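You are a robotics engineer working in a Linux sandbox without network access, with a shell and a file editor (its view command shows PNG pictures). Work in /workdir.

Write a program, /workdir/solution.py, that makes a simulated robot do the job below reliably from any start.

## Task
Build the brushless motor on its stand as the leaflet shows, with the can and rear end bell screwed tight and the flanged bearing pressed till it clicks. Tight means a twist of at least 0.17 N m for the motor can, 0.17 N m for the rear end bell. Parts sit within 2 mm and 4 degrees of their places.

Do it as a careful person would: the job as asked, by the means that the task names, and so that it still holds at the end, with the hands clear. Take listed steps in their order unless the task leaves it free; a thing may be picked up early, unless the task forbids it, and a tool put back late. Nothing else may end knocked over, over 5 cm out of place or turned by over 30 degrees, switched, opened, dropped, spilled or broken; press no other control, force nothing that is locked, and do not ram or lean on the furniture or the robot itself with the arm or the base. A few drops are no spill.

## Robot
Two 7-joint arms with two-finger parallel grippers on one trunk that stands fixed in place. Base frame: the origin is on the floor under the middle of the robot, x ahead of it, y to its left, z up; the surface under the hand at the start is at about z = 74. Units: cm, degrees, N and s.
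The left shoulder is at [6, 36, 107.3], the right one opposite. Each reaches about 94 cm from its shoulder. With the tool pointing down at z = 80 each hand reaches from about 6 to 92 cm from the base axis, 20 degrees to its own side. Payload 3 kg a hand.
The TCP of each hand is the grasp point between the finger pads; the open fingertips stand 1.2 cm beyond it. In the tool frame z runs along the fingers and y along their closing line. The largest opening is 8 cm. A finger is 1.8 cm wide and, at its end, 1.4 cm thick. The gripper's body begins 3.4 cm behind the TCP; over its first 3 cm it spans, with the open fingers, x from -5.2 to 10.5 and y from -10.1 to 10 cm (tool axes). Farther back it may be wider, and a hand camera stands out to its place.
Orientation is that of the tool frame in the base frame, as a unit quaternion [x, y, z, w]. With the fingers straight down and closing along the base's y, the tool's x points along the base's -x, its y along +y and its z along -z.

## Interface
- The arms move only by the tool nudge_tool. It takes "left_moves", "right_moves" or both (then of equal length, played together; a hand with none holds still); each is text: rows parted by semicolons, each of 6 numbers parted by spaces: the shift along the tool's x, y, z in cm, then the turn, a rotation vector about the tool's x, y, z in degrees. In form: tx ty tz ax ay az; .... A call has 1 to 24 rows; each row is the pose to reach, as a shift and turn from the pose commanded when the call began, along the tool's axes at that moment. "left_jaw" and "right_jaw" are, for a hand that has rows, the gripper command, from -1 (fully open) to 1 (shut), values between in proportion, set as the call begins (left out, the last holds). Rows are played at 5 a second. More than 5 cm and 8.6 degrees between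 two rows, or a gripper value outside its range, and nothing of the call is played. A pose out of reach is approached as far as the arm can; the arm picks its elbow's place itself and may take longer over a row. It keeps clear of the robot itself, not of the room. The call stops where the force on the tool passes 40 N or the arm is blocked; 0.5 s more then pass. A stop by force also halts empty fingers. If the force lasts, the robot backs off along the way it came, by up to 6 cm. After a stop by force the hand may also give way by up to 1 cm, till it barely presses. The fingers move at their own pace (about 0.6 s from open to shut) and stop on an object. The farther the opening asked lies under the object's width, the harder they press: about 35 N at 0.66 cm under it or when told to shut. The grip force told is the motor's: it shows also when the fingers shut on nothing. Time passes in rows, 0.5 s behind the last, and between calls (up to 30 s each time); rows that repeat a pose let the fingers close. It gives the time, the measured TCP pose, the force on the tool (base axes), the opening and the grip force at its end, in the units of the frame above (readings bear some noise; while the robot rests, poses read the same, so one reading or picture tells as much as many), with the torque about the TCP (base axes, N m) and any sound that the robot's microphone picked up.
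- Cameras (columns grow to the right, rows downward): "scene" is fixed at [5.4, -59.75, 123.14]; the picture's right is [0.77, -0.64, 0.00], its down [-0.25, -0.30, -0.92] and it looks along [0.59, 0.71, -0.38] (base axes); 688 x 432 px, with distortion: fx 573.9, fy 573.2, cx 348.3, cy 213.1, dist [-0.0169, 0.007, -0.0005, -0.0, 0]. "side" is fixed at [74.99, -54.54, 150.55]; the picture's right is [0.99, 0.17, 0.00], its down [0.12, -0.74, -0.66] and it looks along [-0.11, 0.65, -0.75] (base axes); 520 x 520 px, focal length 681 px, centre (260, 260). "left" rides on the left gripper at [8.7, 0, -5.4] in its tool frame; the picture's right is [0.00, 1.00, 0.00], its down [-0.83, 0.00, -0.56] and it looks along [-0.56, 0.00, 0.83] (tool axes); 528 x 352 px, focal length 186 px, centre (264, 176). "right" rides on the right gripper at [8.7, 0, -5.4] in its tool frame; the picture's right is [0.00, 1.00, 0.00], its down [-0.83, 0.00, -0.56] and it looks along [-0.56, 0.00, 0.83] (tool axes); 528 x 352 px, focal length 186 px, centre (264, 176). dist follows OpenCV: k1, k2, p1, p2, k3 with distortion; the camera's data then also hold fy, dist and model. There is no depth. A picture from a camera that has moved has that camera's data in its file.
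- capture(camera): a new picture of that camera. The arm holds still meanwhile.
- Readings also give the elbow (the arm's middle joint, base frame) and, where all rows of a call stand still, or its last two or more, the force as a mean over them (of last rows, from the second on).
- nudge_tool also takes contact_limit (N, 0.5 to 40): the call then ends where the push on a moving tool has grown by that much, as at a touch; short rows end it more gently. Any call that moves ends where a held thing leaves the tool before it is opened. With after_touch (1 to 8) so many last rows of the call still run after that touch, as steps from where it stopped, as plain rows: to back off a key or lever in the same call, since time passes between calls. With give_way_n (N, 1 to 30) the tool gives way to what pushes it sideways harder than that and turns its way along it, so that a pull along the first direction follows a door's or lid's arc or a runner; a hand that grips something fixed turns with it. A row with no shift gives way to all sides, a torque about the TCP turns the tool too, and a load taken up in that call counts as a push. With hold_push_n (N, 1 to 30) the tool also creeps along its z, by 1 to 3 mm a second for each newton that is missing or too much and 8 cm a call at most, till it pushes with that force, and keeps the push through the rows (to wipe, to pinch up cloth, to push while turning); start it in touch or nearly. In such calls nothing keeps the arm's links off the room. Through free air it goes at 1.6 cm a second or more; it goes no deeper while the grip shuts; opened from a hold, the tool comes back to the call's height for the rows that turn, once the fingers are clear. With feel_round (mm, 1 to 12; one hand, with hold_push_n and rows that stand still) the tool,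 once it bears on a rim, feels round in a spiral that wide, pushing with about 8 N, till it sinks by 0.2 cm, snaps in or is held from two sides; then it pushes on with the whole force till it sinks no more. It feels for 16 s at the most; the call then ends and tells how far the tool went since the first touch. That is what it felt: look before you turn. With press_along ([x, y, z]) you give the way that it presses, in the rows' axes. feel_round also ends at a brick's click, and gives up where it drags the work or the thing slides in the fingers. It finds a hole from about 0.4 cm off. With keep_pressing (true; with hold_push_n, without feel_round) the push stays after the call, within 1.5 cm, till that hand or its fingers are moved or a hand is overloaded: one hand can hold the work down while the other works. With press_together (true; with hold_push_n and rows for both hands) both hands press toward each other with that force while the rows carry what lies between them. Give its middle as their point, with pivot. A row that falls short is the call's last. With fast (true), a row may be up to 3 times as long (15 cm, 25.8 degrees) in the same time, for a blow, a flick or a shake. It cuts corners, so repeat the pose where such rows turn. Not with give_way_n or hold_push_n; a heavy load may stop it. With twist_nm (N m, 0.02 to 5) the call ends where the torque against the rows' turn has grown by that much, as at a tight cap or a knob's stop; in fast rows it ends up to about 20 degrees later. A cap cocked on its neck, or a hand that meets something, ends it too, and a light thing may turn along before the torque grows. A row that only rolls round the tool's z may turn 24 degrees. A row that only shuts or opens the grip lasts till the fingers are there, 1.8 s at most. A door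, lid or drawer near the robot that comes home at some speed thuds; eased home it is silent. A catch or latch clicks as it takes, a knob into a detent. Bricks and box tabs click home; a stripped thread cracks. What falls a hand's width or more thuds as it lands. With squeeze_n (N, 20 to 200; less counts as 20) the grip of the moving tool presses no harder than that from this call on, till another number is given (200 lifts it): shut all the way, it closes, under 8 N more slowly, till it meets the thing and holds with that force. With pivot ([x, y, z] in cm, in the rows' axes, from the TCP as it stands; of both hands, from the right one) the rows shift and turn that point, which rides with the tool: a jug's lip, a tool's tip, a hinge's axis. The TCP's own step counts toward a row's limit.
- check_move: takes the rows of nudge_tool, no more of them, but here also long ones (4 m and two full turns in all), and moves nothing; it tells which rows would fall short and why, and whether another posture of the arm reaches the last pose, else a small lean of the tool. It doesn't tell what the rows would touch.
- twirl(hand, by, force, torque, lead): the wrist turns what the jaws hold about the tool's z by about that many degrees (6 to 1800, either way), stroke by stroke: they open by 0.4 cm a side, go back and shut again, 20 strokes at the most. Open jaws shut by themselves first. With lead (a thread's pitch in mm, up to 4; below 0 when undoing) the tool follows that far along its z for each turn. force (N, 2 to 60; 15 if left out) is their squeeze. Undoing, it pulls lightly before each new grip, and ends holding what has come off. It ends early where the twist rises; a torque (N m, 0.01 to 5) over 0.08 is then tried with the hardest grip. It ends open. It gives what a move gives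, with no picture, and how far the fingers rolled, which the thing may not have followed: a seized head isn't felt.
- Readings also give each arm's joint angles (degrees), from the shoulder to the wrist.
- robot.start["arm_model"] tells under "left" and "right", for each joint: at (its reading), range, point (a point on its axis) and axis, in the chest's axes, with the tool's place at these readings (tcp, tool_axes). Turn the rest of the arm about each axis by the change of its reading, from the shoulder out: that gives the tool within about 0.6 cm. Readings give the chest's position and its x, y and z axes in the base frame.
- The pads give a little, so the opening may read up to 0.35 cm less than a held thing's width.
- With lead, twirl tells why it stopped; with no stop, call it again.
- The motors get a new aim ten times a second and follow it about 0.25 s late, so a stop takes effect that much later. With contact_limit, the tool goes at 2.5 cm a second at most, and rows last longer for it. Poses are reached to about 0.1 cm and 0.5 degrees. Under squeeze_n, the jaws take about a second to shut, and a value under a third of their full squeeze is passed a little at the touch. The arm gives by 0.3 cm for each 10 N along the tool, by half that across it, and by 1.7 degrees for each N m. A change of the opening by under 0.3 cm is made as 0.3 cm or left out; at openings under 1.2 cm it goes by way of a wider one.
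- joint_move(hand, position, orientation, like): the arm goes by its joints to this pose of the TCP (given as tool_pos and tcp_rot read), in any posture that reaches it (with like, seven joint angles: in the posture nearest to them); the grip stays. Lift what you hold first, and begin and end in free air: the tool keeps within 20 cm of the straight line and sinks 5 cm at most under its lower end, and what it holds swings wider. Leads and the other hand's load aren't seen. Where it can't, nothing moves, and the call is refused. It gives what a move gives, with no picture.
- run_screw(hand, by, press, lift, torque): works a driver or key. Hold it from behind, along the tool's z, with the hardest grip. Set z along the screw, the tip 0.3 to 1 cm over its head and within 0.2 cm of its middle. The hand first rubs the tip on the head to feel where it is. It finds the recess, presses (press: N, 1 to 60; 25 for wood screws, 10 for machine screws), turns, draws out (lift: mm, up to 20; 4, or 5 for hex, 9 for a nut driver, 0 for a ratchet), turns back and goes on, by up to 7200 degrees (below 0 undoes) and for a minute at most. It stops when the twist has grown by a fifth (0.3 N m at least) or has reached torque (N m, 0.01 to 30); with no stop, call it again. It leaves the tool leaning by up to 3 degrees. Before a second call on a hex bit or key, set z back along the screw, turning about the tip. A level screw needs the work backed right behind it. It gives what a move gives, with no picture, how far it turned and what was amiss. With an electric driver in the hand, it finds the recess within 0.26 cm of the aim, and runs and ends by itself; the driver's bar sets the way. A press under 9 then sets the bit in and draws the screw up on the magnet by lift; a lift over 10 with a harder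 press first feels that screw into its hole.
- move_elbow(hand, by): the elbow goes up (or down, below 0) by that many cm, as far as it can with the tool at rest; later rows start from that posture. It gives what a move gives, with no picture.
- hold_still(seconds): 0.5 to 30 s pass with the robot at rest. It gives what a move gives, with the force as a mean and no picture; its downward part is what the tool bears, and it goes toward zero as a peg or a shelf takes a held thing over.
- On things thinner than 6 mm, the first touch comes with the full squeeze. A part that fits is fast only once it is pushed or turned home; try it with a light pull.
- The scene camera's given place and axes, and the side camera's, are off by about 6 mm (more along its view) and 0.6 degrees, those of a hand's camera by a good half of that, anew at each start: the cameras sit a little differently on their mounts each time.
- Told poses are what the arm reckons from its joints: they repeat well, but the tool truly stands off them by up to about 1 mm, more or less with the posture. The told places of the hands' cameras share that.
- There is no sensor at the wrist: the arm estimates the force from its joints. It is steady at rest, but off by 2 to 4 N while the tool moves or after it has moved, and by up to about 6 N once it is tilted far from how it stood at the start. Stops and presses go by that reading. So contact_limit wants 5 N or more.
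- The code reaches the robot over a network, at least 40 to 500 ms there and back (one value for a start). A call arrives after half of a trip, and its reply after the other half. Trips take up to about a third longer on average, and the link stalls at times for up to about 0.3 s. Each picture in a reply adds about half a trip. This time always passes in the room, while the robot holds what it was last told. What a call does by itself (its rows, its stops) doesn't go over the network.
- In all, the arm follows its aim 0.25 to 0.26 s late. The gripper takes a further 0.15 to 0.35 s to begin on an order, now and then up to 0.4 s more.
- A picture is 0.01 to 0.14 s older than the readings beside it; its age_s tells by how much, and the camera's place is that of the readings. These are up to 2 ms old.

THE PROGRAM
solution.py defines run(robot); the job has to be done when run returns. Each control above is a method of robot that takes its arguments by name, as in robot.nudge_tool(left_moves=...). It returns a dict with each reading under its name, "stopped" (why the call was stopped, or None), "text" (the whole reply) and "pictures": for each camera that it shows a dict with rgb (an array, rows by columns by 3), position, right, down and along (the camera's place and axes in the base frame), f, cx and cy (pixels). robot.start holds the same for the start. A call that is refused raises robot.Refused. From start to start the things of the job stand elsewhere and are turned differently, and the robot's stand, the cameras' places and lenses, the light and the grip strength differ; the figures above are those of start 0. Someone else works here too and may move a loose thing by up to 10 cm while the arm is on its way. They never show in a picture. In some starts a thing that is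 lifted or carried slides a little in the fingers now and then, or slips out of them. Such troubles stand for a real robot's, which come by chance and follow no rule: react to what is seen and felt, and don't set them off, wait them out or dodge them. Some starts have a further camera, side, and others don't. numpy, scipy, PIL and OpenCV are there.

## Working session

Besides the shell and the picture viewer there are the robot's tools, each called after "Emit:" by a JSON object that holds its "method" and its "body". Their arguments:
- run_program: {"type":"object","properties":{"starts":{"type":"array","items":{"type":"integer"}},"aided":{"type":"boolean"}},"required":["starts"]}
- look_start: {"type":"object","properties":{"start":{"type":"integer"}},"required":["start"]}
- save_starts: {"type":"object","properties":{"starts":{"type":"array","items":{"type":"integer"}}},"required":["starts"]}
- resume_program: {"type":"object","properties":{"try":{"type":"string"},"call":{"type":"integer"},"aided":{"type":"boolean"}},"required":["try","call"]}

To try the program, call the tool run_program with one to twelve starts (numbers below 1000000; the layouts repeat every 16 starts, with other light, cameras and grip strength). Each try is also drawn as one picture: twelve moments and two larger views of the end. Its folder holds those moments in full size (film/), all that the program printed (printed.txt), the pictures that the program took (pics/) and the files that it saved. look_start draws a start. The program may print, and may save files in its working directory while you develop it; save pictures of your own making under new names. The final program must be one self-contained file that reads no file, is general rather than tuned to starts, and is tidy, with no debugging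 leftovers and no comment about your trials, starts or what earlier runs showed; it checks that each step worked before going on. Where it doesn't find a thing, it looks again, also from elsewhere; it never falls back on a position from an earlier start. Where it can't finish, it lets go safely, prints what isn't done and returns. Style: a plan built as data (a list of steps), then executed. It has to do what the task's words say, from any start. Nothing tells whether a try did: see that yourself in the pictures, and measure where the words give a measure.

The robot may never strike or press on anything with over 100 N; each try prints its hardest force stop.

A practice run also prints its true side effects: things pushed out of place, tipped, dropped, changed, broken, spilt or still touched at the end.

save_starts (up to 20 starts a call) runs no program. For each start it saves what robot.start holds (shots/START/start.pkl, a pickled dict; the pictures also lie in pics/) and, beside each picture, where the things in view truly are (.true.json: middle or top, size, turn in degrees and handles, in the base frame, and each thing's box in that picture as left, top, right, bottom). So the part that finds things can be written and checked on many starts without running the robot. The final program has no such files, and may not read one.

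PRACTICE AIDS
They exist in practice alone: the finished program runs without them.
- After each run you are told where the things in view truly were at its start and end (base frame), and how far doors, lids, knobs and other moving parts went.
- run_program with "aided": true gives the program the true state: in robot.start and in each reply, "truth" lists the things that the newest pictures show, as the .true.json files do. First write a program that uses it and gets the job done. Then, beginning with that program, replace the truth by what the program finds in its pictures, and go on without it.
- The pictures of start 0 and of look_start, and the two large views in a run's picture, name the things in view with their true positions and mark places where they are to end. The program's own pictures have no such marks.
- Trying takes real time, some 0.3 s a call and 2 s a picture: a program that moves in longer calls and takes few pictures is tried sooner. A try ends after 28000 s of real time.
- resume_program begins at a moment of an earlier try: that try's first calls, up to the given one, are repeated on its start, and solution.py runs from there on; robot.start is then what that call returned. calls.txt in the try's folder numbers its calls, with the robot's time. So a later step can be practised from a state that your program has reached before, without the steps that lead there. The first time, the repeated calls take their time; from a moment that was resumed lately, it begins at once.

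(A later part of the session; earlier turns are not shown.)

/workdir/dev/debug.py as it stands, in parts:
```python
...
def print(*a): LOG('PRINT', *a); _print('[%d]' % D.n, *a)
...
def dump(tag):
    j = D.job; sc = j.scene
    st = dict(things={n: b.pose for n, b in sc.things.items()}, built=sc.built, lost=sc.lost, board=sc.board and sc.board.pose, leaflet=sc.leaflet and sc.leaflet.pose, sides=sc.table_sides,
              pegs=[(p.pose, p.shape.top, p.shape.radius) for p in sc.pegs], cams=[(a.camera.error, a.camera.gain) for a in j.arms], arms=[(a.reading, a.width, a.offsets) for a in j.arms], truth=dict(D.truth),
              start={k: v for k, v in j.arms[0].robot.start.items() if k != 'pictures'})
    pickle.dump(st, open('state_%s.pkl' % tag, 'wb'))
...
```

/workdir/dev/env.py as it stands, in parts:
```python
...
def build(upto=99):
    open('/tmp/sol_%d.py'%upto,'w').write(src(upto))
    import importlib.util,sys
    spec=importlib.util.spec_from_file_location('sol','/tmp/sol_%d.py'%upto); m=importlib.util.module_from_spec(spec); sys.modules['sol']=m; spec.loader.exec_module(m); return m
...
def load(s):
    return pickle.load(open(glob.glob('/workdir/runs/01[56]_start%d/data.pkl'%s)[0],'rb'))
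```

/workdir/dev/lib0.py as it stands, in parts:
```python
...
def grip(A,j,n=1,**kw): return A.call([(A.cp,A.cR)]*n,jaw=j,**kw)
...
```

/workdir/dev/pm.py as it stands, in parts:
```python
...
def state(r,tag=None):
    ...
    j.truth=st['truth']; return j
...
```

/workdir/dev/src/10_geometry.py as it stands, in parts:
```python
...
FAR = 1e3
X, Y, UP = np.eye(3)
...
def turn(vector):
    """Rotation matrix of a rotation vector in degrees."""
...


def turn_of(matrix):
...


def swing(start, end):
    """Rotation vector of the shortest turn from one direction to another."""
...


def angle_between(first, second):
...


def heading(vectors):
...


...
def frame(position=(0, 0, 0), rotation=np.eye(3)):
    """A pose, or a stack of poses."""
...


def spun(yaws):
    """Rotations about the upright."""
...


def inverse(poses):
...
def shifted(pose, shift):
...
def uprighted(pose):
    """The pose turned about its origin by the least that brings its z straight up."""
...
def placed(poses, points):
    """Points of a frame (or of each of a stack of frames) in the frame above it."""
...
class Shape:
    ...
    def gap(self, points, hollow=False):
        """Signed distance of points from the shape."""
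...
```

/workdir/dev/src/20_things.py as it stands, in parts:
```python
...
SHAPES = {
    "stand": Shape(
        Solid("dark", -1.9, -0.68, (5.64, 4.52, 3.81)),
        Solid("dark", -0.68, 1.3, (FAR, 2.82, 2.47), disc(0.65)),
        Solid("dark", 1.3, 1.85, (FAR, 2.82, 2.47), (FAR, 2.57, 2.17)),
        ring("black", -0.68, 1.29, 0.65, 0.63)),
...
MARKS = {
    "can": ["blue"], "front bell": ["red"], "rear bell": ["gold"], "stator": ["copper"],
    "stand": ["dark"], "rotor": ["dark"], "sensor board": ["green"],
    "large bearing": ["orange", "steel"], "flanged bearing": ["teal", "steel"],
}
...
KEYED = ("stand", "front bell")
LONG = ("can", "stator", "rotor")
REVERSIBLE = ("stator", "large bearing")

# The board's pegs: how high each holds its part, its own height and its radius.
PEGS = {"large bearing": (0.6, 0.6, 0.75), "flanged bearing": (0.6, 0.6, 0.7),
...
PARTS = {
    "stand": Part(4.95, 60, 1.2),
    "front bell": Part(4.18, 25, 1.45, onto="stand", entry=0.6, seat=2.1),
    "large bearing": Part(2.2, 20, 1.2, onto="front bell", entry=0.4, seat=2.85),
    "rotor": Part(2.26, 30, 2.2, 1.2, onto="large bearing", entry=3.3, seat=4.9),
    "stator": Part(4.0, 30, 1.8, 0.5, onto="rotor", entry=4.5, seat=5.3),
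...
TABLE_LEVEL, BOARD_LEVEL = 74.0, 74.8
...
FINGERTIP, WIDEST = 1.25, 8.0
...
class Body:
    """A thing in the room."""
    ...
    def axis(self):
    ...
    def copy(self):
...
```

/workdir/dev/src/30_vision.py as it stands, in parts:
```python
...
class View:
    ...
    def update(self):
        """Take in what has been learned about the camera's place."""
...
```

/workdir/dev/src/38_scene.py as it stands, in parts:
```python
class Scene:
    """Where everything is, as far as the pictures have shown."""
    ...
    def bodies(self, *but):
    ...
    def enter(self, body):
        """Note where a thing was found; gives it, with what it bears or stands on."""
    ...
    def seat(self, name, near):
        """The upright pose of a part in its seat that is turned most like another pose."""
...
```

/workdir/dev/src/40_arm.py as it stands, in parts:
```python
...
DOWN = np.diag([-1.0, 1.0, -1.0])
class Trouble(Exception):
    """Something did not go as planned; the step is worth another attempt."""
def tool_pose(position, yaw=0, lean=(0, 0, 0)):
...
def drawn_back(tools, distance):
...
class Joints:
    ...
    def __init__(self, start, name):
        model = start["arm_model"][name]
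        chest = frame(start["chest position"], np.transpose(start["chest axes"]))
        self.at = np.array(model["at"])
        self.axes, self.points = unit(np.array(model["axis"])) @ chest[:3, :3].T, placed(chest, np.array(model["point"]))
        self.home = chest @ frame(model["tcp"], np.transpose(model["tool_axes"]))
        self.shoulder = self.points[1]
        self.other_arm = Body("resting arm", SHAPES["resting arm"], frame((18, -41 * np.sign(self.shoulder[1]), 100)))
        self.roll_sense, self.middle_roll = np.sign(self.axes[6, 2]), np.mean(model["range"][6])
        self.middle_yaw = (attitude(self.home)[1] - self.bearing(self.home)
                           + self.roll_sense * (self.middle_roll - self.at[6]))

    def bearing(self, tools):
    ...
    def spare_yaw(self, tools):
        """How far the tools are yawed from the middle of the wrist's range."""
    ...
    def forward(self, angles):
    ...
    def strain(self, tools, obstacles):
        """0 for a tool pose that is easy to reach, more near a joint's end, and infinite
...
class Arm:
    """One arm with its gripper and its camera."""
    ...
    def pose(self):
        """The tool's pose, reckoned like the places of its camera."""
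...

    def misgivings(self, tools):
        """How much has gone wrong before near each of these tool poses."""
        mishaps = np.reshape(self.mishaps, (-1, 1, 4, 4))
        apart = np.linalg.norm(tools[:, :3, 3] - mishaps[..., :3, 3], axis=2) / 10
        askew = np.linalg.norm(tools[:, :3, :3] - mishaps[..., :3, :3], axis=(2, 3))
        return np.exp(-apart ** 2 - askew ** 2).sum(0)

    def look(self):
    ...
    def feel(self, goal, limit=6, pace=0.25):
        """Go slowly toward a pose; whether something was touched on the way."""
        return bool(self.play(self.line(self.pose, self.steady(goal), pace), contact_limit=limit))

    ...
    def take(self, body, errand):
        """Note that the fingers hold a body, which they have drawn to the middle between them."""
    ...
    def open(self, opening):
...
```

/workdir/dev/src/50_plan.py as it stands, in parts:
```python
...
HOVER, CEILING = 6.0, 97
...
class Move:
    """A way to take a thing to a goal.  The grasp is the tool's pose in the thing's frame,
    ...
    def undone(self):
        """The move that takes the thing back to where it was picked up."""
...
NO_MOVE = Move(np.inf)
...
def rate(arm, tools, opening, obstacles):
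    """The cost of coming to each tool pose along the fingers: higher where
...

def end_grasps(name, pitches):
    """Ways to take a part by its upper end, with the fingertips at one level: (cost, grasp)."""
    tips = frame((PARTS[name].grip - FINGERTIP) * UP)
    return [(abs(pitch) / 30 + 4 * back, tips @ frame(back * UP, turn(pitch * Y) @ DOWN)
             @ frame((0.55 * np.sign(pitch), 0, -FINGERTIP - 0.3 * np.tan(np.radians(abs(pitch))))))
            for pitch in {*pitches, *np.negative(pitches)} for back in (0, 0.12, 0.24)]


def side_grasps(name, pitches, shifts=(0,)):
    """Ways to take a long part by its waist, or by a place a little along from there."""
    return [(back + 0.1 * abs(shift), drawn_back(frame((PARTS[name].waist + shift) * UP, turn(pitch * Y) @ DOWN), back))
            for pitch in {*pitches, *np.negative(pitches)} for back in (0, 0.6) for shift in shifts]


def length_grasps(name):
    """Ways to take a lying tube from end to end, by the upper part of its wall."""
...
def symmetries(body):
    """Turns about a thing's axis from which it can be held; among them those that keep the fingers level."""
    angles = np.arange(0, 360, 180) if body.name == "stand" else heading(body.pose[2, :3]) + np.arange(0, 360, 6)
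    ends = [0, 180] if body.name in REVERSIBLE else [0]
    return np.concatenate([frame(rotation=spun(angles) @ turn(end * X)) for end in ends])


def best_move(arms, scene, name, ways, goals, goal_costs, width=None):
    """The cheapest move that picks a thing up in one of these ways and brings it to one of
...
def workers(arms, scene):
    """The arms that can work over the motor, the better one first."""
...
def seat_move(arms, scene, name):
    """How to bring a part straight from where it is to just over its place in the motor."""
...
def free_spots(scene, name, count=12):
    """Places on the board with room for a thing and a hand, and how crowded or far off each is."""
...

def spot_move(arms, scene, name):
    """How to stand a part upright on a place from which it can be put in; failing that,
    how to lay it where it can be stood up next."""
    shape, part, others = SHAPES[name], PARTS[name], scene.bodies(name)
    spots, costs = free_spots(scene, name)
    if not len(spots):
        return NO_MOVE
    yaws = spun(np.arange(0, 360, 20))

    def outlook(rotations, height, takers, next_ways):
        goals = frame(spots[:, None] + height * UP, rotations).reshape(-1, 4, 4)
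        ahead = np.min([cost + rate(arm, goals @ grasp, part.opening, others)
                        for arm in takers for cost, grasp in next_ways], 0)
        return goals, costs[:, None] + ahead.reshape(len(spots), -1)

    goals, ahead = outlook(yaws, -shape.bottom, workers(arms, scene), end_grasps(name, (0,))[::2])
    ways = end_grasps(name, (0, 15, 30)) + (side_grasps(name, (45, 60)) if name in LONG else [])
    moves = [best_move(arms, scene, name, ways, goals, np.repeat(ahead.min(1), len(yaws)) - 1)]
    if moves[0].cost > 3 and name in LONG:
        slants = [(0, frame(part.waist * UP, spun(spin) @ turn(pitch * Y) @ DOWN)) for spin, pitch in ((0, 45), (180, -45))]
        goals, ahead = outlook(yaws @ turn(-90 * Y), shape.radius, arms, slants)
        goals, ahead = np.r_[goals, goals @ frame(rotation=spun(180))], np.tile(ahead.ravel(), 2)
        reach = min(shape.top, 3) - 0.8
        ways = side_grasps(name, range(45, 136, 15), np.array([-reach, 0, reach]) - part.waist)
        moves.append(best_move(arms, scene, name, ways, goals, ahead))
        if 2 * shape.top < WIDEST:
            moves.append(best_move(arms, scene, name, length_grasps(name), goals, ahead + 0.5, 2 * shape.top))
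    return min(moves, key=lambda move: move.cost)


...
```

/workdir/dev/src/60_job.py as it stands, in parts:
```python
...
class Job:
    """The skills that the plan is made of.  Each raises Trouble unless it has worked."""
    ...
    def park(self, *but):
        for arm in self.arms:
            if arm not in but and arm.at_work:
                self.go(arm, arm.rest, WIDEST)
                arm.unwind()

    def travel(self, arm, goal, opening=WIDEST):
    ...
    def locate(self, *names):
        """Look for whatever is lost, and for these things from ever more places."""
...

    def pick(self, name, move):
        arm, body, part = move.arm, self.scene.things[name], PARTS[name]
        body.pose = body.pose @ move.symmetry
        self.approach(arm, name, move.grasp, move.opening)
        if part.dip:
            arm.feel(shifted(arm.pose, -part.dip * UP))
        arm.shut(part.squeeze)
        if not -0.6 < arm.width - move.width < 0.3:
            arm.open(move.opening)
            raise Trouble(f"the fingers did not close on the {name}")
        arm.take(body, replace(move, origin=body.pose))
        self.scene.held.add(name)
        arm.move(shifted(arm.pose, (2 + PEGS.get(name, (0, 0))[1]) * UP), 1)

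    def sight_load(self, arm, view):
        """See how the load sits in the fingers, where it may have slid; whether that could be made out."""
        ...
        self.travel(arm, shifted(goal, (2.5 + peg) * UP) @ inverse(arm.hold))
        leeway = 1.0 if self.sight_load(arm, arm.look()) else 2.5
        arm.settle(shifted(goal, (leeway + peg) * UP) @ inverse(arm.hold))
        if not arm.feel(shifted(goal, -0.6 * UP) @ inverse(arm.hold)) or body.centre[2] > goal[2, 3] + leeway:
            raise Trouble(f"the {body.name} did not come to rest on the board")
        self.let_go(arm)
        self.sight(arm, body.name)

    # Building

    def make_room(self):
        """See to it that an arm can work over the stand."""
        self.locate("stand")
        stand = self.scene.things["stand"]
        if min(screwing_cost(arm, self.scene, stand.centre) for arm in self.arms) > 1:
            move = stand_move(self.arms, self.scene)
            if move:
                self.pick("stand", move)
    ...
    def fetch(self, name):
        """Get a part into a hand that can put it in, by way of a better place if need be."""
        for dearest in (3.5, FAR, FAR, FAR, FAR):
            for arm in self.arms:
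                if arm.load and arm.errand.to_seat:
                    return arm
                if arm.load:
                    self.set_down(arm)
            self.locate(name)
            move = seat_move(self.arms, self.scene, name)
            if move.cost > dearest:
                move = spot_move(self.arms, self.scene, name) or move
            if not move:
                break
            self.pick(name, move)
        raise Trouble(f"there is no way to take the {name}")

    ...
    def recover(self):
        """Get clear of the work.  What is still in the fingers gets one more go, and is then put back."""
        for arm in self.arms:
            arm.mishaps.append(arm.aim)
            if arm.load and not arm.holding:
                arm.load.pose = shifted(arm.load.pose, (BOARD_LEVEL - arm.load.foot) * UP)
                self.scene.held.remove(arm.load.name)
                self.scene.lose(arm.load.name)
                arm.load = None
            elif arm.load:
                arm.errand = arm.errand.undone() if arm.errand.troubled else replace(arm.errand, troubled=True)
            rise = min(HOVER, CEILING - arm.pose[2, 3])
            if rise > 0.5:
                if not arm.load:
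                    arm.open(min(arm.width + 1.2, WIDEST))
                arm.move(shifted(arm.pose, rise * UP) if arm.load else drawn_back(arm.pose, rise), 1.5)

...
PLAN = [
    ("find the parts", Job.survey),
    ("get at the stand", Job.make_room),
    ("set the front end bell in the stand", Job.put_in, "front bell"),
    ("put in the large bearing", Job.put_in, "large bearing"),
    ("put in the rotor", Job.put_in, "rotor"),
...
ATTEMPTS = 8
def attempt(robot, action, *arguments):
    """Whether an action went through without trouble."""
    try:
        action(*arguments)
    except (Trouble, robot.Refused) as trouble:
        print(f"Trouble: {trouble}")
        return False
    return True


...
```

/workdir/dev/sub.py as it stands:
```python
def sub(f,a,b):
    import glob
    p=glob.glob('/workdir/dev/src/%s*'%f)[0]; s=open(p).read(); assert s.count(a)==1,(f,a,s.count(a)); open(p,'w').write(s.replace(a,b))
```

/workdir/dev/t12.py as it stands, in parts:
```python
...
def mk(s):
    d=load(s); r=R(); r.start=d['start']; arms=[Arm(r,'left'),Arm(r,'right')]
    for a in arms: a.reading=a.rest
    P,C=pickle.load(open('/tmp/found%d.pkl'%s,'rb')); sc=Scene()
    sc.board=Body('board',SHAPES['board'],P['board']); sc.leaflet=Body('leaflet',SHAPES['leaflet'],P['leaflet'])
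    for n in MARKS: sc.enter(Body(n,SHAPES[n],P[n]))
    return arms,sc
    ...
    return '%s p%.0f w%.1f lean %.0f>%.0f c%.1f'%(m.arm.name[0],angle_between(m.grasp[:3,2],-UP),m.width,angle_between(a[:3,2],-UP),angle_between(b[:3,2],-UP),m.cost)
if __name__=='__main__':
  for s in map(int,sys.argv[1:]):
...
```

```bash
cd /workdir/dev && cat env.py && cat > mock.py <<'E'
"""kinematic dry run of the whole plan: python mock.py first last [mode]"""
from env import *
S=build(89); globals().update({k:v for k,v in vars(S).items() if k[:2]!="__"})
import sys,time
np.set_printoptions(precision=1,suppress=True,linewidth=200)
class R:
    class Refused(Exception): pass
out=[]
def play(s,poses,jaw=None,**o):
    s.aim=poses[-1]; s.reading=poses[-1].copy(); R.rows+=len(poses)
    if jaw is not None and jaw!=1: s.width=(1-jaw)*WIDEST/2
    if s.load: s.load.pose=s.pose@s.hold
    if s.load and 'contact_limit' in o and s.load.foot<BOARD_LEVEL-.2 and not s.errand.to_seat:
        s.reading=shifted(s.reading,.6*UP); s.load.pose=s.pose@s.hold; return 'touch'
Arm.play=play; Arm.look=lambda s:None; Arm.unwind=lambda s:None
Arm.holding=property(lambda s:True); Arm.clicked=True
Arm.twist=lambda s,*a:True
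def shut(s,q): s.width=R.width
Arm.shut=shut
Job.sight=lambda s,a,n,v=():[None]; Job.sight_load=lambda s,a,v:True; Job.survey=lambda s:None
def seated(sc,v,n): sc.things[n].pose=sc.seat(n,sc.things[n].pose); sc.built.append(n); return True
Scene.sight_seated=seated
_pick=Job.pick
def pick(s,n,m):
    R.width=m.width; a=s.scene.things[n].pose@m.symmetry@m.grasp; b=m.goal@m.grasp
    if not m.to_seat or angle_between(b[:3,2],-UP)>16: out.append('%s %s p%.0f %.0f>%.0f%s'%(n,m.arm.name[0],angle_between(m.grasp[:3,2],-UP),angle_between(a[:3,2],-UP),angle_between(b[:3,2],-UP),'S'*m.to_seat))
    _pick(s,n,m)
Job.pick=pick
_screw=Job.screw
def screw(s,n): R.width=PARTS[n].width; _screw(s,n)
Job.screw=screw
def scatter(sc,n,rng,lying):
    b=sc.things[n]; sh=b.shape
    for _ in range(200):
        c=b.centre+np.r_[rng.uniform(-7,7,2),0] if rng.random()<.5 else b.centre+(sc.things['stand'].centre-b.centre)*rng.random()+np.r_[rng.uniform(-4,4,2),0]
        on=sc.board.gap(np.array([[c[0],c[1],BOARD_LEVEL-1.5]]))[0]
        if abs(on)<1.4: continue
        lv=BOARD_LEVEL if on<0 else TABLE_LEVEL
        P=frame((c[0],c[1],lv),spun(rng.uniform(0,360))@(turn(90*Y) if lying else np.eye(3) if n not in LONG else uprighted(b.pose)[:3,:3]))
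        t=Body(n,sh,P); t.pose=shifted(P,(lv-t.foot)*UP)
        if min(o.gap(placed(t.pose,sh.hull)).min() for o in sc.bodies(n) if o not in (sc.table,sc.board))>.3: b.pose=t.pose; return
def go(s,mode):
    d=load(s%16); r=R(); r.start=d['start']; j=Job(r); sc=j.scene; R.rows=0
    for a in j.arms: a.reading=a.rest
    P,C=pickle.load(open('/tmp/found%d.pkl'%(s%16),'rb'))
    sc.board=Body('board',SHAPES['board'],P['board']); sc.leaflet=Body('leaflet',SHAPES['leaflet'],P['leaflet'])
    for n in MARKS: sc.enter(Body(n,SHAPES[n],P[n]))
    rng=np.random.default_rng(s); out.clear(); S.print=lambda *a:out.append('!'+a[0].replace('Trouble: ','')); t=time.time()
    for _,skill,*args in PLAN[1:]:
        if skill is Job.put_in and mode and rng.random()<.5:
            scatter(sc,args[0],rng,args[0]=='rotor' or args[0] in LONG and rng.random()<.6); out.append('*'+args[0])
        for k in range(ATTEMPTS):
            if attempt(r,skill,j,*args): break
            attempt(r,j.recover)
        else:
            out.append('FAIL %s %s'%(args,args and sc.things[args[0]].centre))
            pickle.dump(({n:b.pose for n,b in sc.things.items()},sc.built),open('/tmp/fail%d.pkl'%s,'wb'))
            if not args: break
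            for a in j.arms: a.load=None; a.reading=a.rest
            sc.held.clear()
            if skill is Job.put_in: seated(sc,0,args[0])
    o=[x for i,x in enumerate(out) if not i or x!=out[i-1]]
    print(s,' | '.join(o),'rows %d t %.0f'%(R.rows,time.time()-t),flush=True)
if __name__=='__main__':
    for s in range(int(sys.argv[1]),int(sys.argv[2]),2): go(s,len(sys.argv)>3)
E
cat > mock.sh <<'E'
export OMP_NUM_THREADS=1 OPENBLAS_NUM_THREADS=1; (python mock.py $1 $2 $3 > /tmp/o1 2>&1 & sleep 1; python mock.py $(($1+1)) $2 $3 > /tmp/o2 2>&1; wait); sort -n /tmp/o1 /tmp/o2
E
time sh mock.sh 0 16
```

```text
import glob,pickle
def src(upto=99):
    return ''.join(open(f).read() for f in sorted(glob.glob('/workdir/dev/src/*.py')) if int(f.split('/')[-1][:2])<=upto)
def build(upto=99):
    open('/tmp/sol_%d.py'%upto,'w').write(src(upto))
    import importlib.util,sys
    spec=importlib.util.spec_from_file_location('sol','/tmp/sol_%d.py'%upto); m=importlib.util.module_from_spec(spec); sys.modules['sol']=m; spec.loader.exec_module(m); return m
NAMES={'motor stand':'stand','front end bell':'front bell','large bearing':'large bearing','rotor':'rotor','stator':'stator','motor can':'can','sensor board':'sensor board','rear end bell':'rear bell','flanged bearing':'flanged bearing','blue parts board':'board'}
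def load(s):
    return pickle.load(open(glob.glob('/workdir/runs/01[56]_start%d/data.pkl'%s)[0],'rb'))
0 can r p90 6>0 | can l p60 30>60 rows 987 t 21
1 can r p60 29>60 rows 876 t 19
2 can r p120 28>30 | can l p60 30>60 rows 971 t 19
3 can l p60 30>60 | rear bell r p30 19>30S rows 917 t 17
4 can l p90 13>0 | can l p60 30>60 rows 927 t 21
5 can l p90 24>0 | can l p45 45>45 rows 955 t 20
6 stator r p75 18>15 | stator r p60 30>60 | can r p90 1>0 | can r p45 45>45 rows 1033 t 38
7 stand r p15 15>15 | stator l p30 12>30S | can l p30 59>30S rows 913 t 15
8 front bell l p30 17>30S | can l p90 1>0 | can r p60 30>60 rows 927 t 22
9 can l p105 8>15 | can r p60 30>60 rows 874 t 21
10 stator l p60 31>60 | can l p90 6>0 | can l p45 45>45 rows 904 t 23
11 can l p30 59>30S rows 815 t 11
12 can r p60 29>60 rows 838 t 15
13 can l p60 29>60 rows 781 t 15
14 can l p60 33>60 rows 881 t 13
15 can l p60 33>60 rows 844 t 14
real	2m52.506s
user	4m55.973s
sys	0m5.638s
```

```bash
cd /workdir/dev && time sh mock.sh 16 48 1
```

```text
16 *large bearing | *can | *sensor board rows 807 t 11
17 *large bearing | *can | can l p90 0>0 | can l p60 31>60 | *flanged bearing rows 959 t 24
18 *front bell | *stator | stator l p60 31>60 | can r p120 28>30 | can l p60 30>60 | *sensor board | *rear bell | *flanged bearing rows 1055 t 21
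19 *front bell | *stator | can l p60 30>60 | *sensor board | rear bell r p30 19>30S | *flanged bearing rows 913 t 14
20 *front bell | *large bearing | *rotor | rotor l p60 30>60S | *stator | stator l p30 60>30S | can l p90 13>0 | can l p60 30>60 | *rear bell rows 975 t 19
21 *stator | *can | can l p30 30>30S | *sensor board | *rear bell | *flanged bearing rows 836 t 15
22 *front bell | *large bearing | *rotor | !there is no way to take the rotor | FAIL ['rotor'] [69.6  4.8 75.9] | stator r p75 18>15 | stator r p60 30>60 | can r p90 1>0 | can r p45 45>45 | *sensor board | *rear bell rows 921 t 88
23 stand r p15 15>15 | *rotor | !there is no way to take the rotor | FAIL ['rotor'] [69.5  5.6 75.9] | stator l p30 12>30S | can l p60 29>60 rows 841 t 51
24 *front bell | *stator | can l p90 1>0 | can r p60 30>60 | *rear bell rows 915 t 24
25 *front bell | *large bearing | *can | can l p60 31>60 rows 848 t 16
26 *front bell | *stator | stator l p60 32>60 | can l p90 6>0 | can l p45 45>45 | *sensor board | *rear bell rows 937 t 26
27 *large bearing | *rotor | rotor r p60 30>60S | *stator | can l p30 59>30S | *sensor board | *rear bell | *flanged bearing rows 879 t 12
28 *stator | stator l p60 31>60 | can r p60 29>60 | *sensor board | *rear bell rows 936 t 19
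29 *front bell | *large bearing | can l p60 29>60 | *sensor board | *rear bell | *flanged bearing rows 791 t 11
30 *front bell | *rotor | !there is no way to take the rotor | FAIL ['rotor'] [63.8  8.5 75.9] | can l p60 33>60 | *sensor board | *rear bell rows 827 t 67
31 *large bearing | *rotor | !there is no way to take the rotor | FAIL ['rotor'] [66.9 11.  75.9] | *stator | stator l p60 30>60 | can l p60 33>60 | *sensor board | *flanged bearing rows 891 t 52
32 *front bell | *can | can r p90 0>0 | can l p45 45>45 | *flanged bearing rows 988 t 25
33 *front bell | *large bearing | *rotor | !there is no way to take the rotor | FAIL ['rotor'] [46.  -3.7 75.9] | *stator | stator l p60 31>60 | can r p60 29>60 | *rear bell rows 1021 t 65
34 *front bell | can r p120 28>30 | can l p60 30>60 rows 962 t 20
35 *front bell | *large bearing | *rotor | !there is no way to take the rotor | FAIL ['rotor'] [68.8 14.  75.9] | *stator | *can | rear bell r p30 19>30S | *flanged bearing rows 721 t 48
36 *front bell | *can | can r p60 30>60 | *sensor board | *flanged bearing rows 890 t 15
37 *rotor | !there is no way to take the rotor | FAIL ['rotor'] [63.  21.6 75.9] | *stator | stator l p60 30>60 | *can | can l p105 15>15 | can l p30 60>30S | *sensor board | *flanged bearing rows 936 t 60
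38 *front bell | *large bearing | *rotor | !there is no way to take the rotor | FAIL ['rotor'] [60.2 10.6 75.9] | *stator | stator r p90 6>0 | stator r p60 30>60 | can r p90 1>0 | can r p45 45>45 | *sensor board | *flanged bearing rows 976 t 100
39 stand r p15 15>15 | *rotor | rotor l p60 30>60S | *stator | *can | can l p60 30>60 | *rear bell | rear bell l p30 30>30S rows 1038 t 20
40 front bell l p30 17>30S | *stator | *can | can l p60 30>60 | *flanged bearing rows 845 t 16
41 *rotor | !there is no way to take the rotor | FAIL ['rotor'] [60.3 17.7 75.9] | *stator | stator l p90 0>0 | stator l p60 30>60 | *can | *sensor board | *rear bell | *flanged bearing rows 874 t 70
42 *large bearing | *stator | stator l p60 30>60 | *can | can l p90 12>0 | can l p45 45>45 | *sensor board | *flanged bearing rows 963 t 23
43 *large bearing | *stator | stator l p60 30>60 | *can | can l p90 0>0 | can l p30 61>30S | *sensor board | *flanged bearing rows 965 t 23
44 *front bell | *rotor | !there is no way to take the rotor | FAIL ['rotor'] [67.3 16.9 75.9] | *stator | can r p60 29>60 | *sensor board rows 904 t 44
45 can l p60 29>60 rows 781 t 16
46 *large bearing | can l p60 33>60 | *flanged bearing rows 873 t 15
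47 *rotor | !there is no way to take the rotor | FAIL ['rotor'] [62.3  9.6 75.9] | can r p60 33>60 | *flanged bearing rows 743 t 66
real	9m25.318s
user	17m22.913s
sys	0m39.022s
```

```bash
cd /workdir/dev && cat > t18.py <<'E'
from pm import *
j=state('031',135); sc=j.scene
def ang(arm,tools):
    J=arm.joints
    angles = np.tile([0.0, 25, 0, 100, 0, 55, 0], (len(tools), 1))
    angles[:, 0] = np.sign(J.axes[0, 2]) * J.bearing(tools)
    angles[:, 6] = J.middle_roll + J.roll_sense * J.spare_yaw(tools)
    for _ in range(16):
        pose, axes, points = J.forward(angles)
        miss = np.c_[tools[:, :3, 3] - pose[:, :3, 3], turn_of(tools[:, :3, :3] @ np.swapaxes(pose[:, :3, :3], 1, 2))]
        slopes = np.concatenate([np.radians(np.cross(axes, pose[:, None, :3, 3] - points)), axes], 2)[:, J.moving]
        step = np.linalg.solve(slopes @ np.swapaxes(slopes, 1, 2) + 0.002 * np.eye(6), slopes @ miss[..., None])[..., 0]
        angles[:, J.moving] += step / np.maximum(np.abs(step).max(1, keepdims=True) / 20, 1)
    return angles,np.abs(miss).max(1)
for arm in j.arms:
  print(arm.name, arm.robot.start['arm_model'][arm.name]['range'])
  for x in (38,46,54):
    for yaw in (0,90,180,270):
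        T=tool_pose(np.array([(x,s*arm.side,96) for s in (0,7)]),yaw*arm.side,-90*arm.side*X)
        a,m=ang(arm,T); print(x,yaw,T[0,:3,0].round(),T[0,:3,2].round(),arm.joints.strain(T,[sc.table]),a[0].round(),m[0].round(2))
E
python t18.py
```

```text
left [[-164.0, 164.0], [-99.0, 99.0], [-164.0, 164.0], [6.0, 174.0], [-164.0, 164.0], [-33.0, 179.0], [-209.0, 119.0]]
38 0 [-1.  0.  0.] [ 0. -1. -0.] [0.67 0.52] [ 28.   7.   0. 153. 116.  81. -72.] 0.0
38 90 [-0. -0.  1.] [ 0. -1. -0.] [ inf 0.52] [  28.    7.    0.  153.  116.   81. -342.] 0.0
38 180 [ 1. -0.  0.] [ 0. -1. -0.] [inf inf] [  28.    7.    0.  153.  116.   81. -252.] 0.0
38 270 [ 0.  0. -1.] [ 0. -1. -0.] [0.67 0.52] [  28.    7.    0.  153.  116.   81. -162.] 0.0
46 0 [-1.  0.  0.] [ 0. -1. -0.] [0.47 0.23] [ 23.  15.   0. 140. 111.  81. -67.] 0.0
46 90 [-0. -0.  1.] [ 0. -1. -0.] [0.47 0.23] [ 23.  15.   0. 140. 111.  81.  23.] 0.0
46 180 [ 1. -0.  0.] [ 0. -1. -0.] [inf inf] [  23.   15.    0.  140.  111.   81. -247.] 0.0
46 270 [ 0.  0. -1.] [ 0. -1. -0.] [0.47 0.23] [  23.   15.    0.  140.  111.   81. -157.] 0.0
54 0 [-1.  0.  0.] [ 0. -1. -0.] [0.36 0.19] [ 19.  24.   0. 127. 107.  81. -62.] 0.0
54 90 [-0. -0.  1.] [ 0. -1. -0.] [0.36 0.19] [ 19.  24.   0. 127. 107.  81.  28.] 0.0
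54 180 [ 1. -0.  0.] [ 0. -1. -0.] [inf inf] [  19.   24.    0.  127.  107.   81. -242.] 0.0
54 270 [ 0.  0. -1.] [ 0. -1. -0.] [0.36 0.19] [  19.   24.    0.  127.  107.   81. -152.] 0.0
right [[-164.0, 164.0], [-99.0, 99.0], [-164.0, 164.0], [6.0, 174.0], [-164.0, 164.0], [-33.0, 179.0], [-209.0, 119.0]]
38 0 [-1.  0.  0.] [ 0.  1. -0.] [0.67 0.52] [ 28.   7.   0. 153. 116.  81. -72.] 0.0
38 90 [-0.  0.  1.] [ 0.  1. -0.] [ inf 0.52] [  28.    7.    0.  153.  116.   81. -342.] 0.0
38 180 [1. 0. 0.] [ 0.  1. -0.] [inf inf] [  28.    7.    0.  153.  116.   81. -252.] 0.0
38 270 [ 0. -0. -1.] [ 0.  1. -0.] [0.67 0.52] [  28.    7.    0.  153.  116.   81. -162.] 0.0
46 0 [-1.  0.  0.] [ 0.  1. -0.] [0.47 0.23] [ 23.  15.   0. 140. 111.  81. -67.] 0.0
46 90 [-0.  0.  1.] [ 0.  1. -0.] [0.47 0.23] [ 23.  15.   0. 140. 111.  81.  23.] 0.0
46 180 [1. 0. 0.] [ 0.  1. -0.] [inf inf] [  23.   15.    0.  140.  111.   81. -247.] 0.0
46 270 [ 0. -0. -1.] [ 0.  1. -0.] [0.47 0.23] [  23.   15.    0.  140.  111.   81. -157.] 0.0
54 0 [-1.  0.  0.] [ 0.  1. -0.] [0.36 0.19] [ 19.  24.   0. 127. 107.  81. -62.] 0.0
54 90 [-0.  0.  1.] [ 0.  1. -0.] [0.36 0.19] [ 19.  24.   0. 127. 107.  81.  28.] 0.0
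54 180 [1. 0. 0.] [ 0.  1. -0.] [inf inf] [  19.   24.    0.  127.  107.   81. -242.] 0.0
54 270 [ 0. -0. -1.] [ 0.  1. -0.] [0.36 0.19] [  19.   24.    0.  127.  107.   81. -152.] 0.0
```

```bash
cd /workdir/dev && cat > p.py <<'E'
from sub import sub
sub('50','''def end_grasps(name, pitches):
    """Ways to take a part by its upper end, with the fingertips at one level: (cost, grasp)."""
    tips = frame((PARTS[name].grip - FINGERTIP) * UP)
''','''def end_grasps(name, pitches, upside_down=False):
    """Ways to take a part by its upper end, with the fingertips at one level: (cost, grasp)."""
    tips = frame((PARTS[name].grip - FINGERTIP) * UP)
    if upside_down:
        tips = frame(min(SHAPES[name].top - 0.15, 0.4) * UP, turn(180 * X))
''')
sub('50','''for back in (0, 0.6) for shift in shifts]''','''for back in (0, 0.55, 0.8) for shift in shifts]''')
sub('50','''    angles = np.arange(0, 360, 180) if body.name == "stand" else heading(body.pose[2, :3]) + np.arange(0, 360, 6)
''','''    by_flats = body.name == "stand" or (body.name in KEYED and body.axis[2] < 0)
    angles = np.arange(0, 360, 180) if by_flats else heading(body.pose[2, :3]) + np.arange(0, 360, 6)
''')
sub('50','''def spot_move(arms, scene, name):
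    """How to stand a part upright on a place from which it can be put in; failing that,
    how to lay it where it can be stood up next."""
    shape, part, others = SHAPES[name], PARTS[name], scene.bodies(name)
    spots, costs = free_spots(scene, name)
    if not len(spots):
        return NO_MOVE
    yaws = spun(np.arange(0, 360, 20))

    def outlook(rotations, height, takers, next_ways):
        goals = frame(spots[:, None] + height * UP, rotations).reshape(-1, 4, 4)
        ahead = np.min([cost + rate(arm, goals @ grasp, part.opening, others)
                        for arm in takers for cost, grasp in next_ways], 0)
        return goals, costs[:, None] + ahead.reshape(len(spots), -1)

    goals, ahead = outlook(yaws, -shape.bottom, workers(arms, scene), end_grasps(name, (0,))[::2])
    ways = end_grasps(name, (0, 15, 30)) + (side_grasps(name, (45, 60)) if name in LONG else [])
    moves = [best_move(arms, scene, name, ways, goals, np.repeat(ahead.min(1), len(yaws)) - 1)]
    if moves[0].cost > 3 and name in LONG:
        slants = [(0, frame(part.waist * UP, spun(spin) @ turn(pitch * Y) @ DOWN)) for spin, pitch in ((0, 45), (180, -45))]
        goals, ahead = outlook(yaws @ turn(-90 * Y), shape.radius, arms, slants)
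        goals, ahead = np.r_[goals, goals @ frame(rotation=spun(180))], np.tile(ahead.ravel(), 2)
        reach = min(shape.top, 3) - 0.8
        ways = side_grasps(name, range(45, 136, 15), np.array([-reach, 0, reach]) - part.waist)
        moves.append(best_move(arms, scene, name, ways, goals, ahead))
        if 2 * shape.top < WIDEST:
            moves.append(best_move(arms, scene, name, length_grasps(name), goals, ahead + 0.5, 2 * shape.top))
    return min(moves, key=lambda move: move.cost)
''','''def spot_goals(scene, name, rotation, height, takers, grasps):
    """Poses for a part on the free places, by place and yaw, and the cost of taking it from each."""
    spots, costs = free_spots(scene, name)
    goals = frame(spots[:, None] + height * UP, spun(np.arange(0, 360, 20)) @ rotation)
    ahead = [rate(arm, goals.reshape(-1, 4, 4) @ grasp, PARTS[name].opening, scene.bodies(name))
             for arm in takers for grasp in grasps]
    if not np.isfinite(ahead).any():
        raise Trouble(f"there is no good place for the {name}")
    return goals, costs[:, None] + np.min(ahead, 0).reshape(goals.shape[:2])


def standing_goals(arms, scene, name):
    """Upright poses on places from which a part can be put in, and their costs."""
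    grasps = [grasp for _, grasp in end_grasps(name, (0,))[::2]]
    goals, costs = spot_goals(scene, name, np.eye(3), -SHAPES[name].bottom, workers(arms, scene), grasps)
    return goals.reshape(-1, 4, 4), np.repeat(costs.min(1), costs.shape[1]) - 1


def spot_move(arms, scene, name):
    """How to stand a part upright on a better place; failing that, how to lay it
    where it can be taken aslant and stood up next.  The rotor cannot stand by itself."""
    shape, part, moves = SHAPES[name], PARTS[name], [NO_MOVE]
    if name != "rotor":
        ways = end_grasps(name, (0, 15, 30)) + (side_grasps(name, (45, 60)) if name in LONG else [])
        moves.append(best_move(arms, scene, name, ways, *standing_goals(arms, scene, name)))
    if moves[-1].cost > 3 and name in LONG:
        pitch, back = (60, 0.55) if name == "rotor" else (45, 0)
        slants = [drawn_back(frame(part.waist * UP, turn(pitch * Y) @ DOWN @ spun(roll)), back) for roll in (0, 180)]
        goals, costs = spot_goals(scene, name, turn(-90 * Y), shape.radius, arms, slants)
        goals, costs = np.r_[goals, goals @ frame(rotation=spun(180))].reshape(-1, 4, 4), np.tile(costs.ravel(), 2)
        reach = min(shape.top, 3) - 0.8
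        ways = side_grasps(name, range(45, 136, 15), [0, -1.2] if name == "rotor" else np.array([-reach, 0, reach]) - part.waist)
        moves.append(best_move(arms, scene, name, ways, goals, costs))
        if 2 * shape.top < WIDEST:
            moves.append(best_move(arms, scene, name, length_grasps(name), goals, costs + 0.5, 2 * shape.top))
    return min(moves, key=lambda move: move.cost)


def lift_move(arms, scene, name):
    """How to lift a flat part that lies upside down."""
    goals = scene.things[name].pose @ frame(rotation=spun(np.arange(0, 360, 180 if name in KEYED else 10)))
    return best_move(arms, scene, name, end_grasps(name, (0, 15), upside_down=True), goals, np.zeros(len(goals)))


def landing_move(arm, arms, scene, name, grasp):
    """Where an arm is to set down a part that it is handed."""
    goals, costs = standing_goals(arms, scene, name)
    costs = costs + rate(arm, goals @ grasp, PARTS[name].opening, scene.bodies(name))
    if costs.min() == np.inf:
        raise Trouble(f"the {arm.name} arm has no place for the {name}")
    goal = goals[costs.argmin()]
    return Move(0, arm, frame(), grasp, 2 * SHAPES[name].radius, goal, origin=goal)
''')
sub('60','''            self.locate(name)
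            move = seat_move(self.arms, self.scene, name)
''','''            self.locate(name)
            if name in FLAT and self.scene.things[name].axis[2] < -0.5:
                self.turn_over(name)
                continue
            move = seat_move(self.arms, self.scene, name)
''')
sub('60','''    # Building
''','''    def turn_over(self, name):
        """Pass a flat part that lies upside down from one hand to the other, which then has it the right way up."""
        move, body = lift_move(self.arms, self.scene, name), self.scene.things[name]
        if not move:
            raise Trouble(f"there is no way to lift the {name}")
        giver, taker = sorted(self.arms, key=lambda arm: arm is not move.arm)
        self.pick(name, move)
        giver.errand = giver.errand.undone()
        self.travel(giver, giver.meeting_pose(0))
        self.sight_load(giver, giver.look())
        crosswise = taker.meeting_pose(90)[:3, :3]
        tool = frame(body.centre + 0.7 * body.axis, turn(swing(crosswise[:, 2], -body.axis)) @ crosswise)
        errand = landing_move(taker, self.arms, self.scene, name, inverse(body.pose) @ tool)
        self.go(taker, drawn_back(tool, HOVER), errand.opening)
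        if taker.feel(tool, limit=8, pace=0.5):
            raise Trouble(f"the fingers met something on the way to the {name}")
        self.grip(taker, name, errand)
        giver.open(giver.errand.opening)
        taker.take(body, errand)
        giver.move(drawn_back(giver.pose, HOVER), 1.5)

    # Building
''')
sub('60','''        arm.shut(part.squeeze)
        if not -0.6 < arm.width - move.width < 0.3:
            arm.open(move.opening)
            raise Trouble(f"the fingers did not close on the {name}")
        arm.take(''','''        self.grip(arm, name, move)
        arm.take(''')
sub('60','''    def pick(self, name, move):''','''    def grip(self, arm, name, move):
        arm.shut(PARTS[name].squeeze)
        if not -0.6 < arm.width - move.width < 0.3:
            arm.open(move.opening)
            raise Trouble(f"the fingers did not close on the {name}")

    def pick(self, name, move):''')
sub('60','''        for arm in self.arms:
            arm.mishaps.append(arm.aim)''','''        for arm in sorted(self.arms, key=lambda arm: bool(arm.load)):
            arm.mishaps.append(arm.aim)''')
sub('60','''            rise = min(HOVER, CEILING - arm.pose[2, 3])
''','''            rise = HOVER if arm.pose[2, 2] > -0.3 and not arm.load else min(HOVER, CEILING - arm.pose[2, 3])
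''')
sub('40','''    def misgivings(''','''    def meeting_pose(self, roll):
        """The tool's pose in front of the robot, where it points at the other hand."""
        return tool_pose((52, 0, 101), (roll - 20) * self.side, -90 * self.side * X)

    def misgivings(''')
sub('20','''REVERSIBLE = ("stator", "large bearing")
''','''REVERSIBLE = ("stator", "large bearing")
FLAT = ("front bell", "sensor board", "rear bell", "flanged bearing")
''')
sub('60','for dearest in (3.5, FAR, FAR, FAR, FAR):','for dearest in (3.5, *[FAR] * 5):')
E
python p.py && python - <<'E'
import re
s=open('/workdir/dev/mock.py').read()
s=s.replace("def scatter(sc,n,rng,lying):","def scatter(sc,n,rng,lying):\n    flip=n in FLAT and rng.random()<.6")
s=s.replace("np.eye(3) if n not in LONG else uprighted(b.pose)[:3,:3]","turn(180*X*flip) if n not in LONG else turn(180*X*(rng.random()<.5))")
s=s.replace("_screw=Job.screw","_grip=Job.grip\ndef grip(s,a,n,m): R.width=m.width; _grip(s,a,n,m)\nJob.grip=grip\n_screw=Job.screw")
s=s.replace("if skill is Job.put_in and mode and rng.random()<.5:","if skill is Job.put_in and mode and rng.random()<(.9 if args[0]=='rotor' else .5):")
open('/workdir/dev/mock.py','w').write(s)
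E
time sh mock.sh 16 32 1
```

```text
16 *large bearing | *rotor | rotor l p90 0>0 | rotor l p60 30>60S | *stator | can r p90 6>0 | can l p60 30>60 | *sensor board rows 1060 t 33
17 *large bearing | *rotor | rotor r p45 45>45S | *can | can r p135 45>45 | can r p60 30>60 | *flanged bearing rows 1077 t 27
18 *front bell | can r p120 28>30 | can l p60 30>60 | *sensor board | *flanged bearing rows 953 t 17
19 *front bell | *rotor | rotor l p90 0>0 | rotor l p60 30>60S | *can | can r p30 60>30S | *rear bell | !there is no way to take the rear bell | FAIL ['rear bell'] [89.9 -9.2 74.9] | !the fingers did not close on the rear bell | FAIL ['rear bell'] [59.5 -8.  85.8] rows 978 t 28
20 *front bell | !there is no way to lift the front bell | FAIL ['front bell'] [76.  14.9 74.8] | *large bearing | *rotor | !there is no way to take the rotor | FAIL ['rotor'] [58.7 15.1 75.9] | *stator | *can | can l p120 60>30 | can l p45 45>45 | *sensor board | sensor board r p180 0>0 | !the left arm has no place for the sensor board | sensor board r p180 0>0 | !the left arm has no place for the sensor board | sensor board r p180 0>0 | !the left arm has no place for the sensor board | sensor board r p180 0>0 | !the left arm has no place for the sensor board | sensor board r p180 0>0 | !the left arm has no place for the sensor board | sensor board r p180 0>0 | !the left arm has no place for the sensor board | sensor board r p180 0>0 | !the left arm has no place for the sensor board | sensor board r p180 0>0 | !the left arm has no place for the sensor board | FAIL ['sensor board'] [ 52.    0.9 101. ] | *rear bell | rear bell l p165 15>15 rows 1734 t 59
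21 *rotor | rotor l p90 0>0 | rotor l p60 30>60S | *stator | can l p90 24>0 | can l p45 45>45 | *sensor board | sensor board r p165 15>15 | !the left arm has no place for the sensor board | sensor board r p165 15>15 | !the left arm has no place for the sensor board | sensor board r p165 15>15 | !the left arm has no place for the sensor board | sensor board r p165 15>15 | !the left arm has no place for the sensor board | sensor board r p165 15>15 | !the left arm has no place for the sensor board | sensor board r p165 15>15 | !the left arm has no place for the sensor board | sensor board r p165 15>15 | !the left arm has no place for the sensor board | sensor board r p165 15>15 | !the left arm has no place for the sensor board | FAIL ['sensor board'] [ 51.6   0.9 100.8] | *rear bell | rear bell l p180 0>0 | *flanged bearing rows 1809 t 50
22 *front bell | front bell l p180 0>0 | *rotor | !there is no way to take the rotor | FAIL ['rotor'] [69.6  4.8 75.9] | stator r p75 18>15 | stator r p60 30>60 | can r p90 1>0 | can r p45 45>45 | *sensor board | *rear bell | rear bell l p180 0>0 rows 1398 t 76
23 stand r p15 15>15 | *rotor | !there is no way to take the rotor | FAIL ['rotor'] [69.5  5.6 75.9] | stator l p30 12>30S | can l p60 29>60 rows 841 t 39
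24 *front bell | !there is no way to lift the front bell | FAIL ['front bell'] [84.  12.5 74.8] | *large bearing | *rotor | !there is no way to take the rotor | FAIL ['rotor'] [59.3  2.2 75.9] | *stator | stator l p60 30>60 | can r p60 33>60 | *rear bell | rear bell l p165 15>15 rows 1019 t 57
25 *front bell | front bell l p180 0>0 | *large bearing | *rotor | rotor l p60 30>60S | *can | can r p90 0>0 | can r p60 30>60 | *sensor board | *rear bell | rear bell r p180 0>0 | *flanged bearing rows 1283 t 24
26 *front bell | !there is no way to lift the front bell | FAIL ['front bell'] [60.5 34.  75.6] | *rotor | rotor l p60 30>60S | stator l p60 31>60 | *can | can l p90 0>0 | can l p45 45>45 | *sensor board | !there is no way to lift the sensor board | FAIL ['sensor board'] [69.1  0.3 75. ] | *flanged bearing rows 903 t 26
27 *large bearing | *rotor | rotor r p45 45>45S | *stator | *can | can r p135 45>45 | can r p30 60>30S | *flanged bearing | flanged bearing r p180 0>0 | !the left arm has no place for the flanged bearing | flanged bearing r p180 0>0 | !the left arm has no place for the flanged bearing | flanged bearing r p180 0>0 | !the left arm has no place for the flanged bearing | flanged bearing r p180 0>0 | !the left arm has no place for the flanged bearing | flanged bearing r p180 0>0 | !the left arm has no place for the flanged bearing | flanged bearing r p180 0>0 | !the left arm has no place for the flanged bearing | flanged bearing r p180 0>0 | !the left arm has no place for the flanged bearing | flanged bearing r p180 0>0 | !the left arm has no place for the flanged bearing | FAIL ['flanged bearing'] [ 52.   1. 101.] rows 1604 t 34
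28 *rotor | rotor l p90 0>0 | rotor r p60 30>60S | can r p60 29>60 | *rear bell rows 1009 t 22
29 *front bell | front bell r p165 15>15 | *rotor | rotor l p90 6>0 | rotor r p60 30>60S | *stator | *can | can l p60 31>60 | *flanged bearing | flanged bearing l p180 0>0 | !the right arm has no place for the flanged bearing | flanged bearing l p180 0>0 | !the right arm has no place for the flanged bearing | flanged bearing l p180 0>0 | !the right arm has no place for the flanged bearing | flanged bearing l p180 0>0 | !the right arm has no place for the flanged bearing | flanged bearing l p180 0>0 | !the right arm has no place for the flanged bearing | flanged bearing l p180 0>0 | !the right arm has no place for the flanged bearing | flanged bearing l p180 0>0 | !the right arm has no place for the flanged bearing | flanged bearing l p180 0>0 | !the right arm has no place for the flanged bearing | FAIL ['flanged bearing'] [ 52.  -1. 101.] rows 1820 t 40
30 *front bell | !there is no way to lift the front bell | FAIL ['front bell'] [47.6 -6.7 74.8] | *large bearing | *rotor | rotor l p90 0>0 | rotor l p60 30>60S | *stator | stator l p60 31>60 | *can | can r p30 60>30S rows 950 t 16
31 *large bearing | *rotor | rotor l p90 6>0 | rotor r p60 30>60S | *stator | stator l p60 30>60 | can l p60 33>60 | *sensor board | *rear bell | *flanged bearing | flanged bearing r p180 0>0 | !the left arm has no place for the flanged bearing | flanged bearing r p180 0>0 | !the left arm has no place for the flanged bearing | flanged bearing r p180 0>0 | !the left arm has no place for the flanged bearing | flanged bearing r p180 0>0 | !the left arm has no place for the flanged bearing | flanged bearing r p180 0>0 | !the left arm has no place for the flanged bearing | flanged bearing r p180 0>0 | !the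 left arm has no place for the flanged bearing | flanged bearing r p180 0>0 | !the left arm has no place for the flanged bearing | flanged bearing r p180 0>0 | !the left arm has no place for the flanged bearing | FAIL ['flanged bearing'] [ 52.   1. 101.] rows 1809 t 76
real	5m21.583s
user	9m55.732s
sys	0m22.427s
```

```bash
cd /workdir/dev && cat > p.py <<'E'
from sub import sub
sub('50','''    by_flats = body.name == "stand" or (body.name in KEYED and body.axis[2] < 0)
    angles = np.arange(0, 360, 180) if by_flats else''','''    angles = np.arange(0, 360, 180) if body.name == "stand" else''')
sub('50','''    return best_move(arms, scene, name, end_grasps(name, (0, 15), upside_down=True), goals, np.zeros(len(goals)))
''','''    ways = end_grasps(name, (0, 15, 30), upside_down=True)
    return best_move(arms, scene, name, ways, goals, np.zeros(len(goals)), 2 * SHAPES[name].radius)
''')
sub('50','costs = costs + rate(arm, goals @ grasp, PARTS[name].opening','costs = costs + rate(arm, drawn_back(goals @ grasp, 0.6), PARTS[name].opening')
sub('60','if not -0.6 < arm.width - move.width < 0.3:','if not min(move.width, PARTS[name].width) - 0.6 < arm.width < move.width + 0.3:')
E
python p.py && cat > t19.py <<'E'
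from mock import *
def setup(s):
    d=load(s%16); r=R(); r.start=d['start']; j=Job(r); sc=j.scene
    for a in j.arms: a.reading=a.rest
    P,C=pickle.load(open('/tmp/found%d.pkl'%(s%16),'rb'))
    sc.board=Body('board',SHAPES['board'],P['board']); sc.leaflet=Body('leaflet',SHAPES['leaflet'],P['leaflet'])
    for n in MARKS: sc.enter(Body(n,SHAPES[n],P[n]))
    T,b=pickle.load(open('/tmp/fail%d.pkl'%s,'rb')); sc.built=b
    for n in T: sc.things[n].pose=T[n]
    return j,sc
if __name__=='__main__':
  for s in (20,22,23,24):
    j,sc=setup(s)
    if s==20: continue
    b=sc.things['rotor']; print(s,b.centre,b.axis,{n:round(float(o.gap(placed(b.pose,b.shape.hull)).min()),1) for n,o in sc.things.items() if o is not b})
    stand=sc.things['stand']; goals=frame(stand.centre+(PARTS['rotor'].seat+.5)*UP,spun(np.arange(0,360,10)))
    for a in j.arms:
        print(a.name,'seat',[(p,min(rate(a,goals@g,4,sc.bodies('rotor')).min() for c,g in side_grasps('rotor',(p,)))) for p in (45,60)])
        ways=side_grasps('rotor',range(45,136,15),[0,-1.2]); t=np.concatenate([b.pose@symmetries(b)@g for _,g in ways]); print(' pick',rate(a,t,4.06,sc.bodies()).min())
E
python t19.py
```

```text
22 [69.6  4.8 75.9] [-1.   0.1  0. ] {'can': 4.6, 'front bell': 3.3, 'rear bell': 8.6, 'stator': 11.7, 'stand': 0.5, 'sensor board': 21.0, 'large bearing': 5.0, 'flanged bearing': 22.2}
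left seat [(45, np.float64(0.5000000000025466)), (60, np.float64(0.888888888890849))]
 pick inf
right seat [(45, np.float64(0.5000000000025466)), (60, np.float64(0.888888888890849))]
 pick inf
23 [69.5  5.6 75.9] [-0.7 -0.7  0. ] {'can': 6.1, 'front bell': 11.9, 'rear bell': 1.9, 'stator': 10.0, 'stand': 10.0, 'sensor board': 20.9, 'large bearing': 13.2, 'flanged bearing': 19.7}
left seat [(45, np.float64(0.5203234538703669)), (60, np.float64(0.9288317685324505))]
 pick inf
right seat [(45, np.float64(0.5000000000025466)), (60, np.float64(0.888888888890849))]
 pick inf
24 [59.3  2.2 75.9] [ 0.4 -0.9  0. ] {'can': 6.8, 'front bell': 3.8, 'rear bell': 10.9, 'stator': 6.9, 'stand': 0.8, 'sensor board': 19.7, 'large bearing': 5.2, 'flanged bearing': 16.9}
left seat [(45, np.float64(0.5000000000025466)), (60, np.float64(0.888888888890849))]
 pick inf
right seat [(45, np.float64(0.5000000000025466)), (60, np.float64(0.888888888890849))]
 pick inf
```

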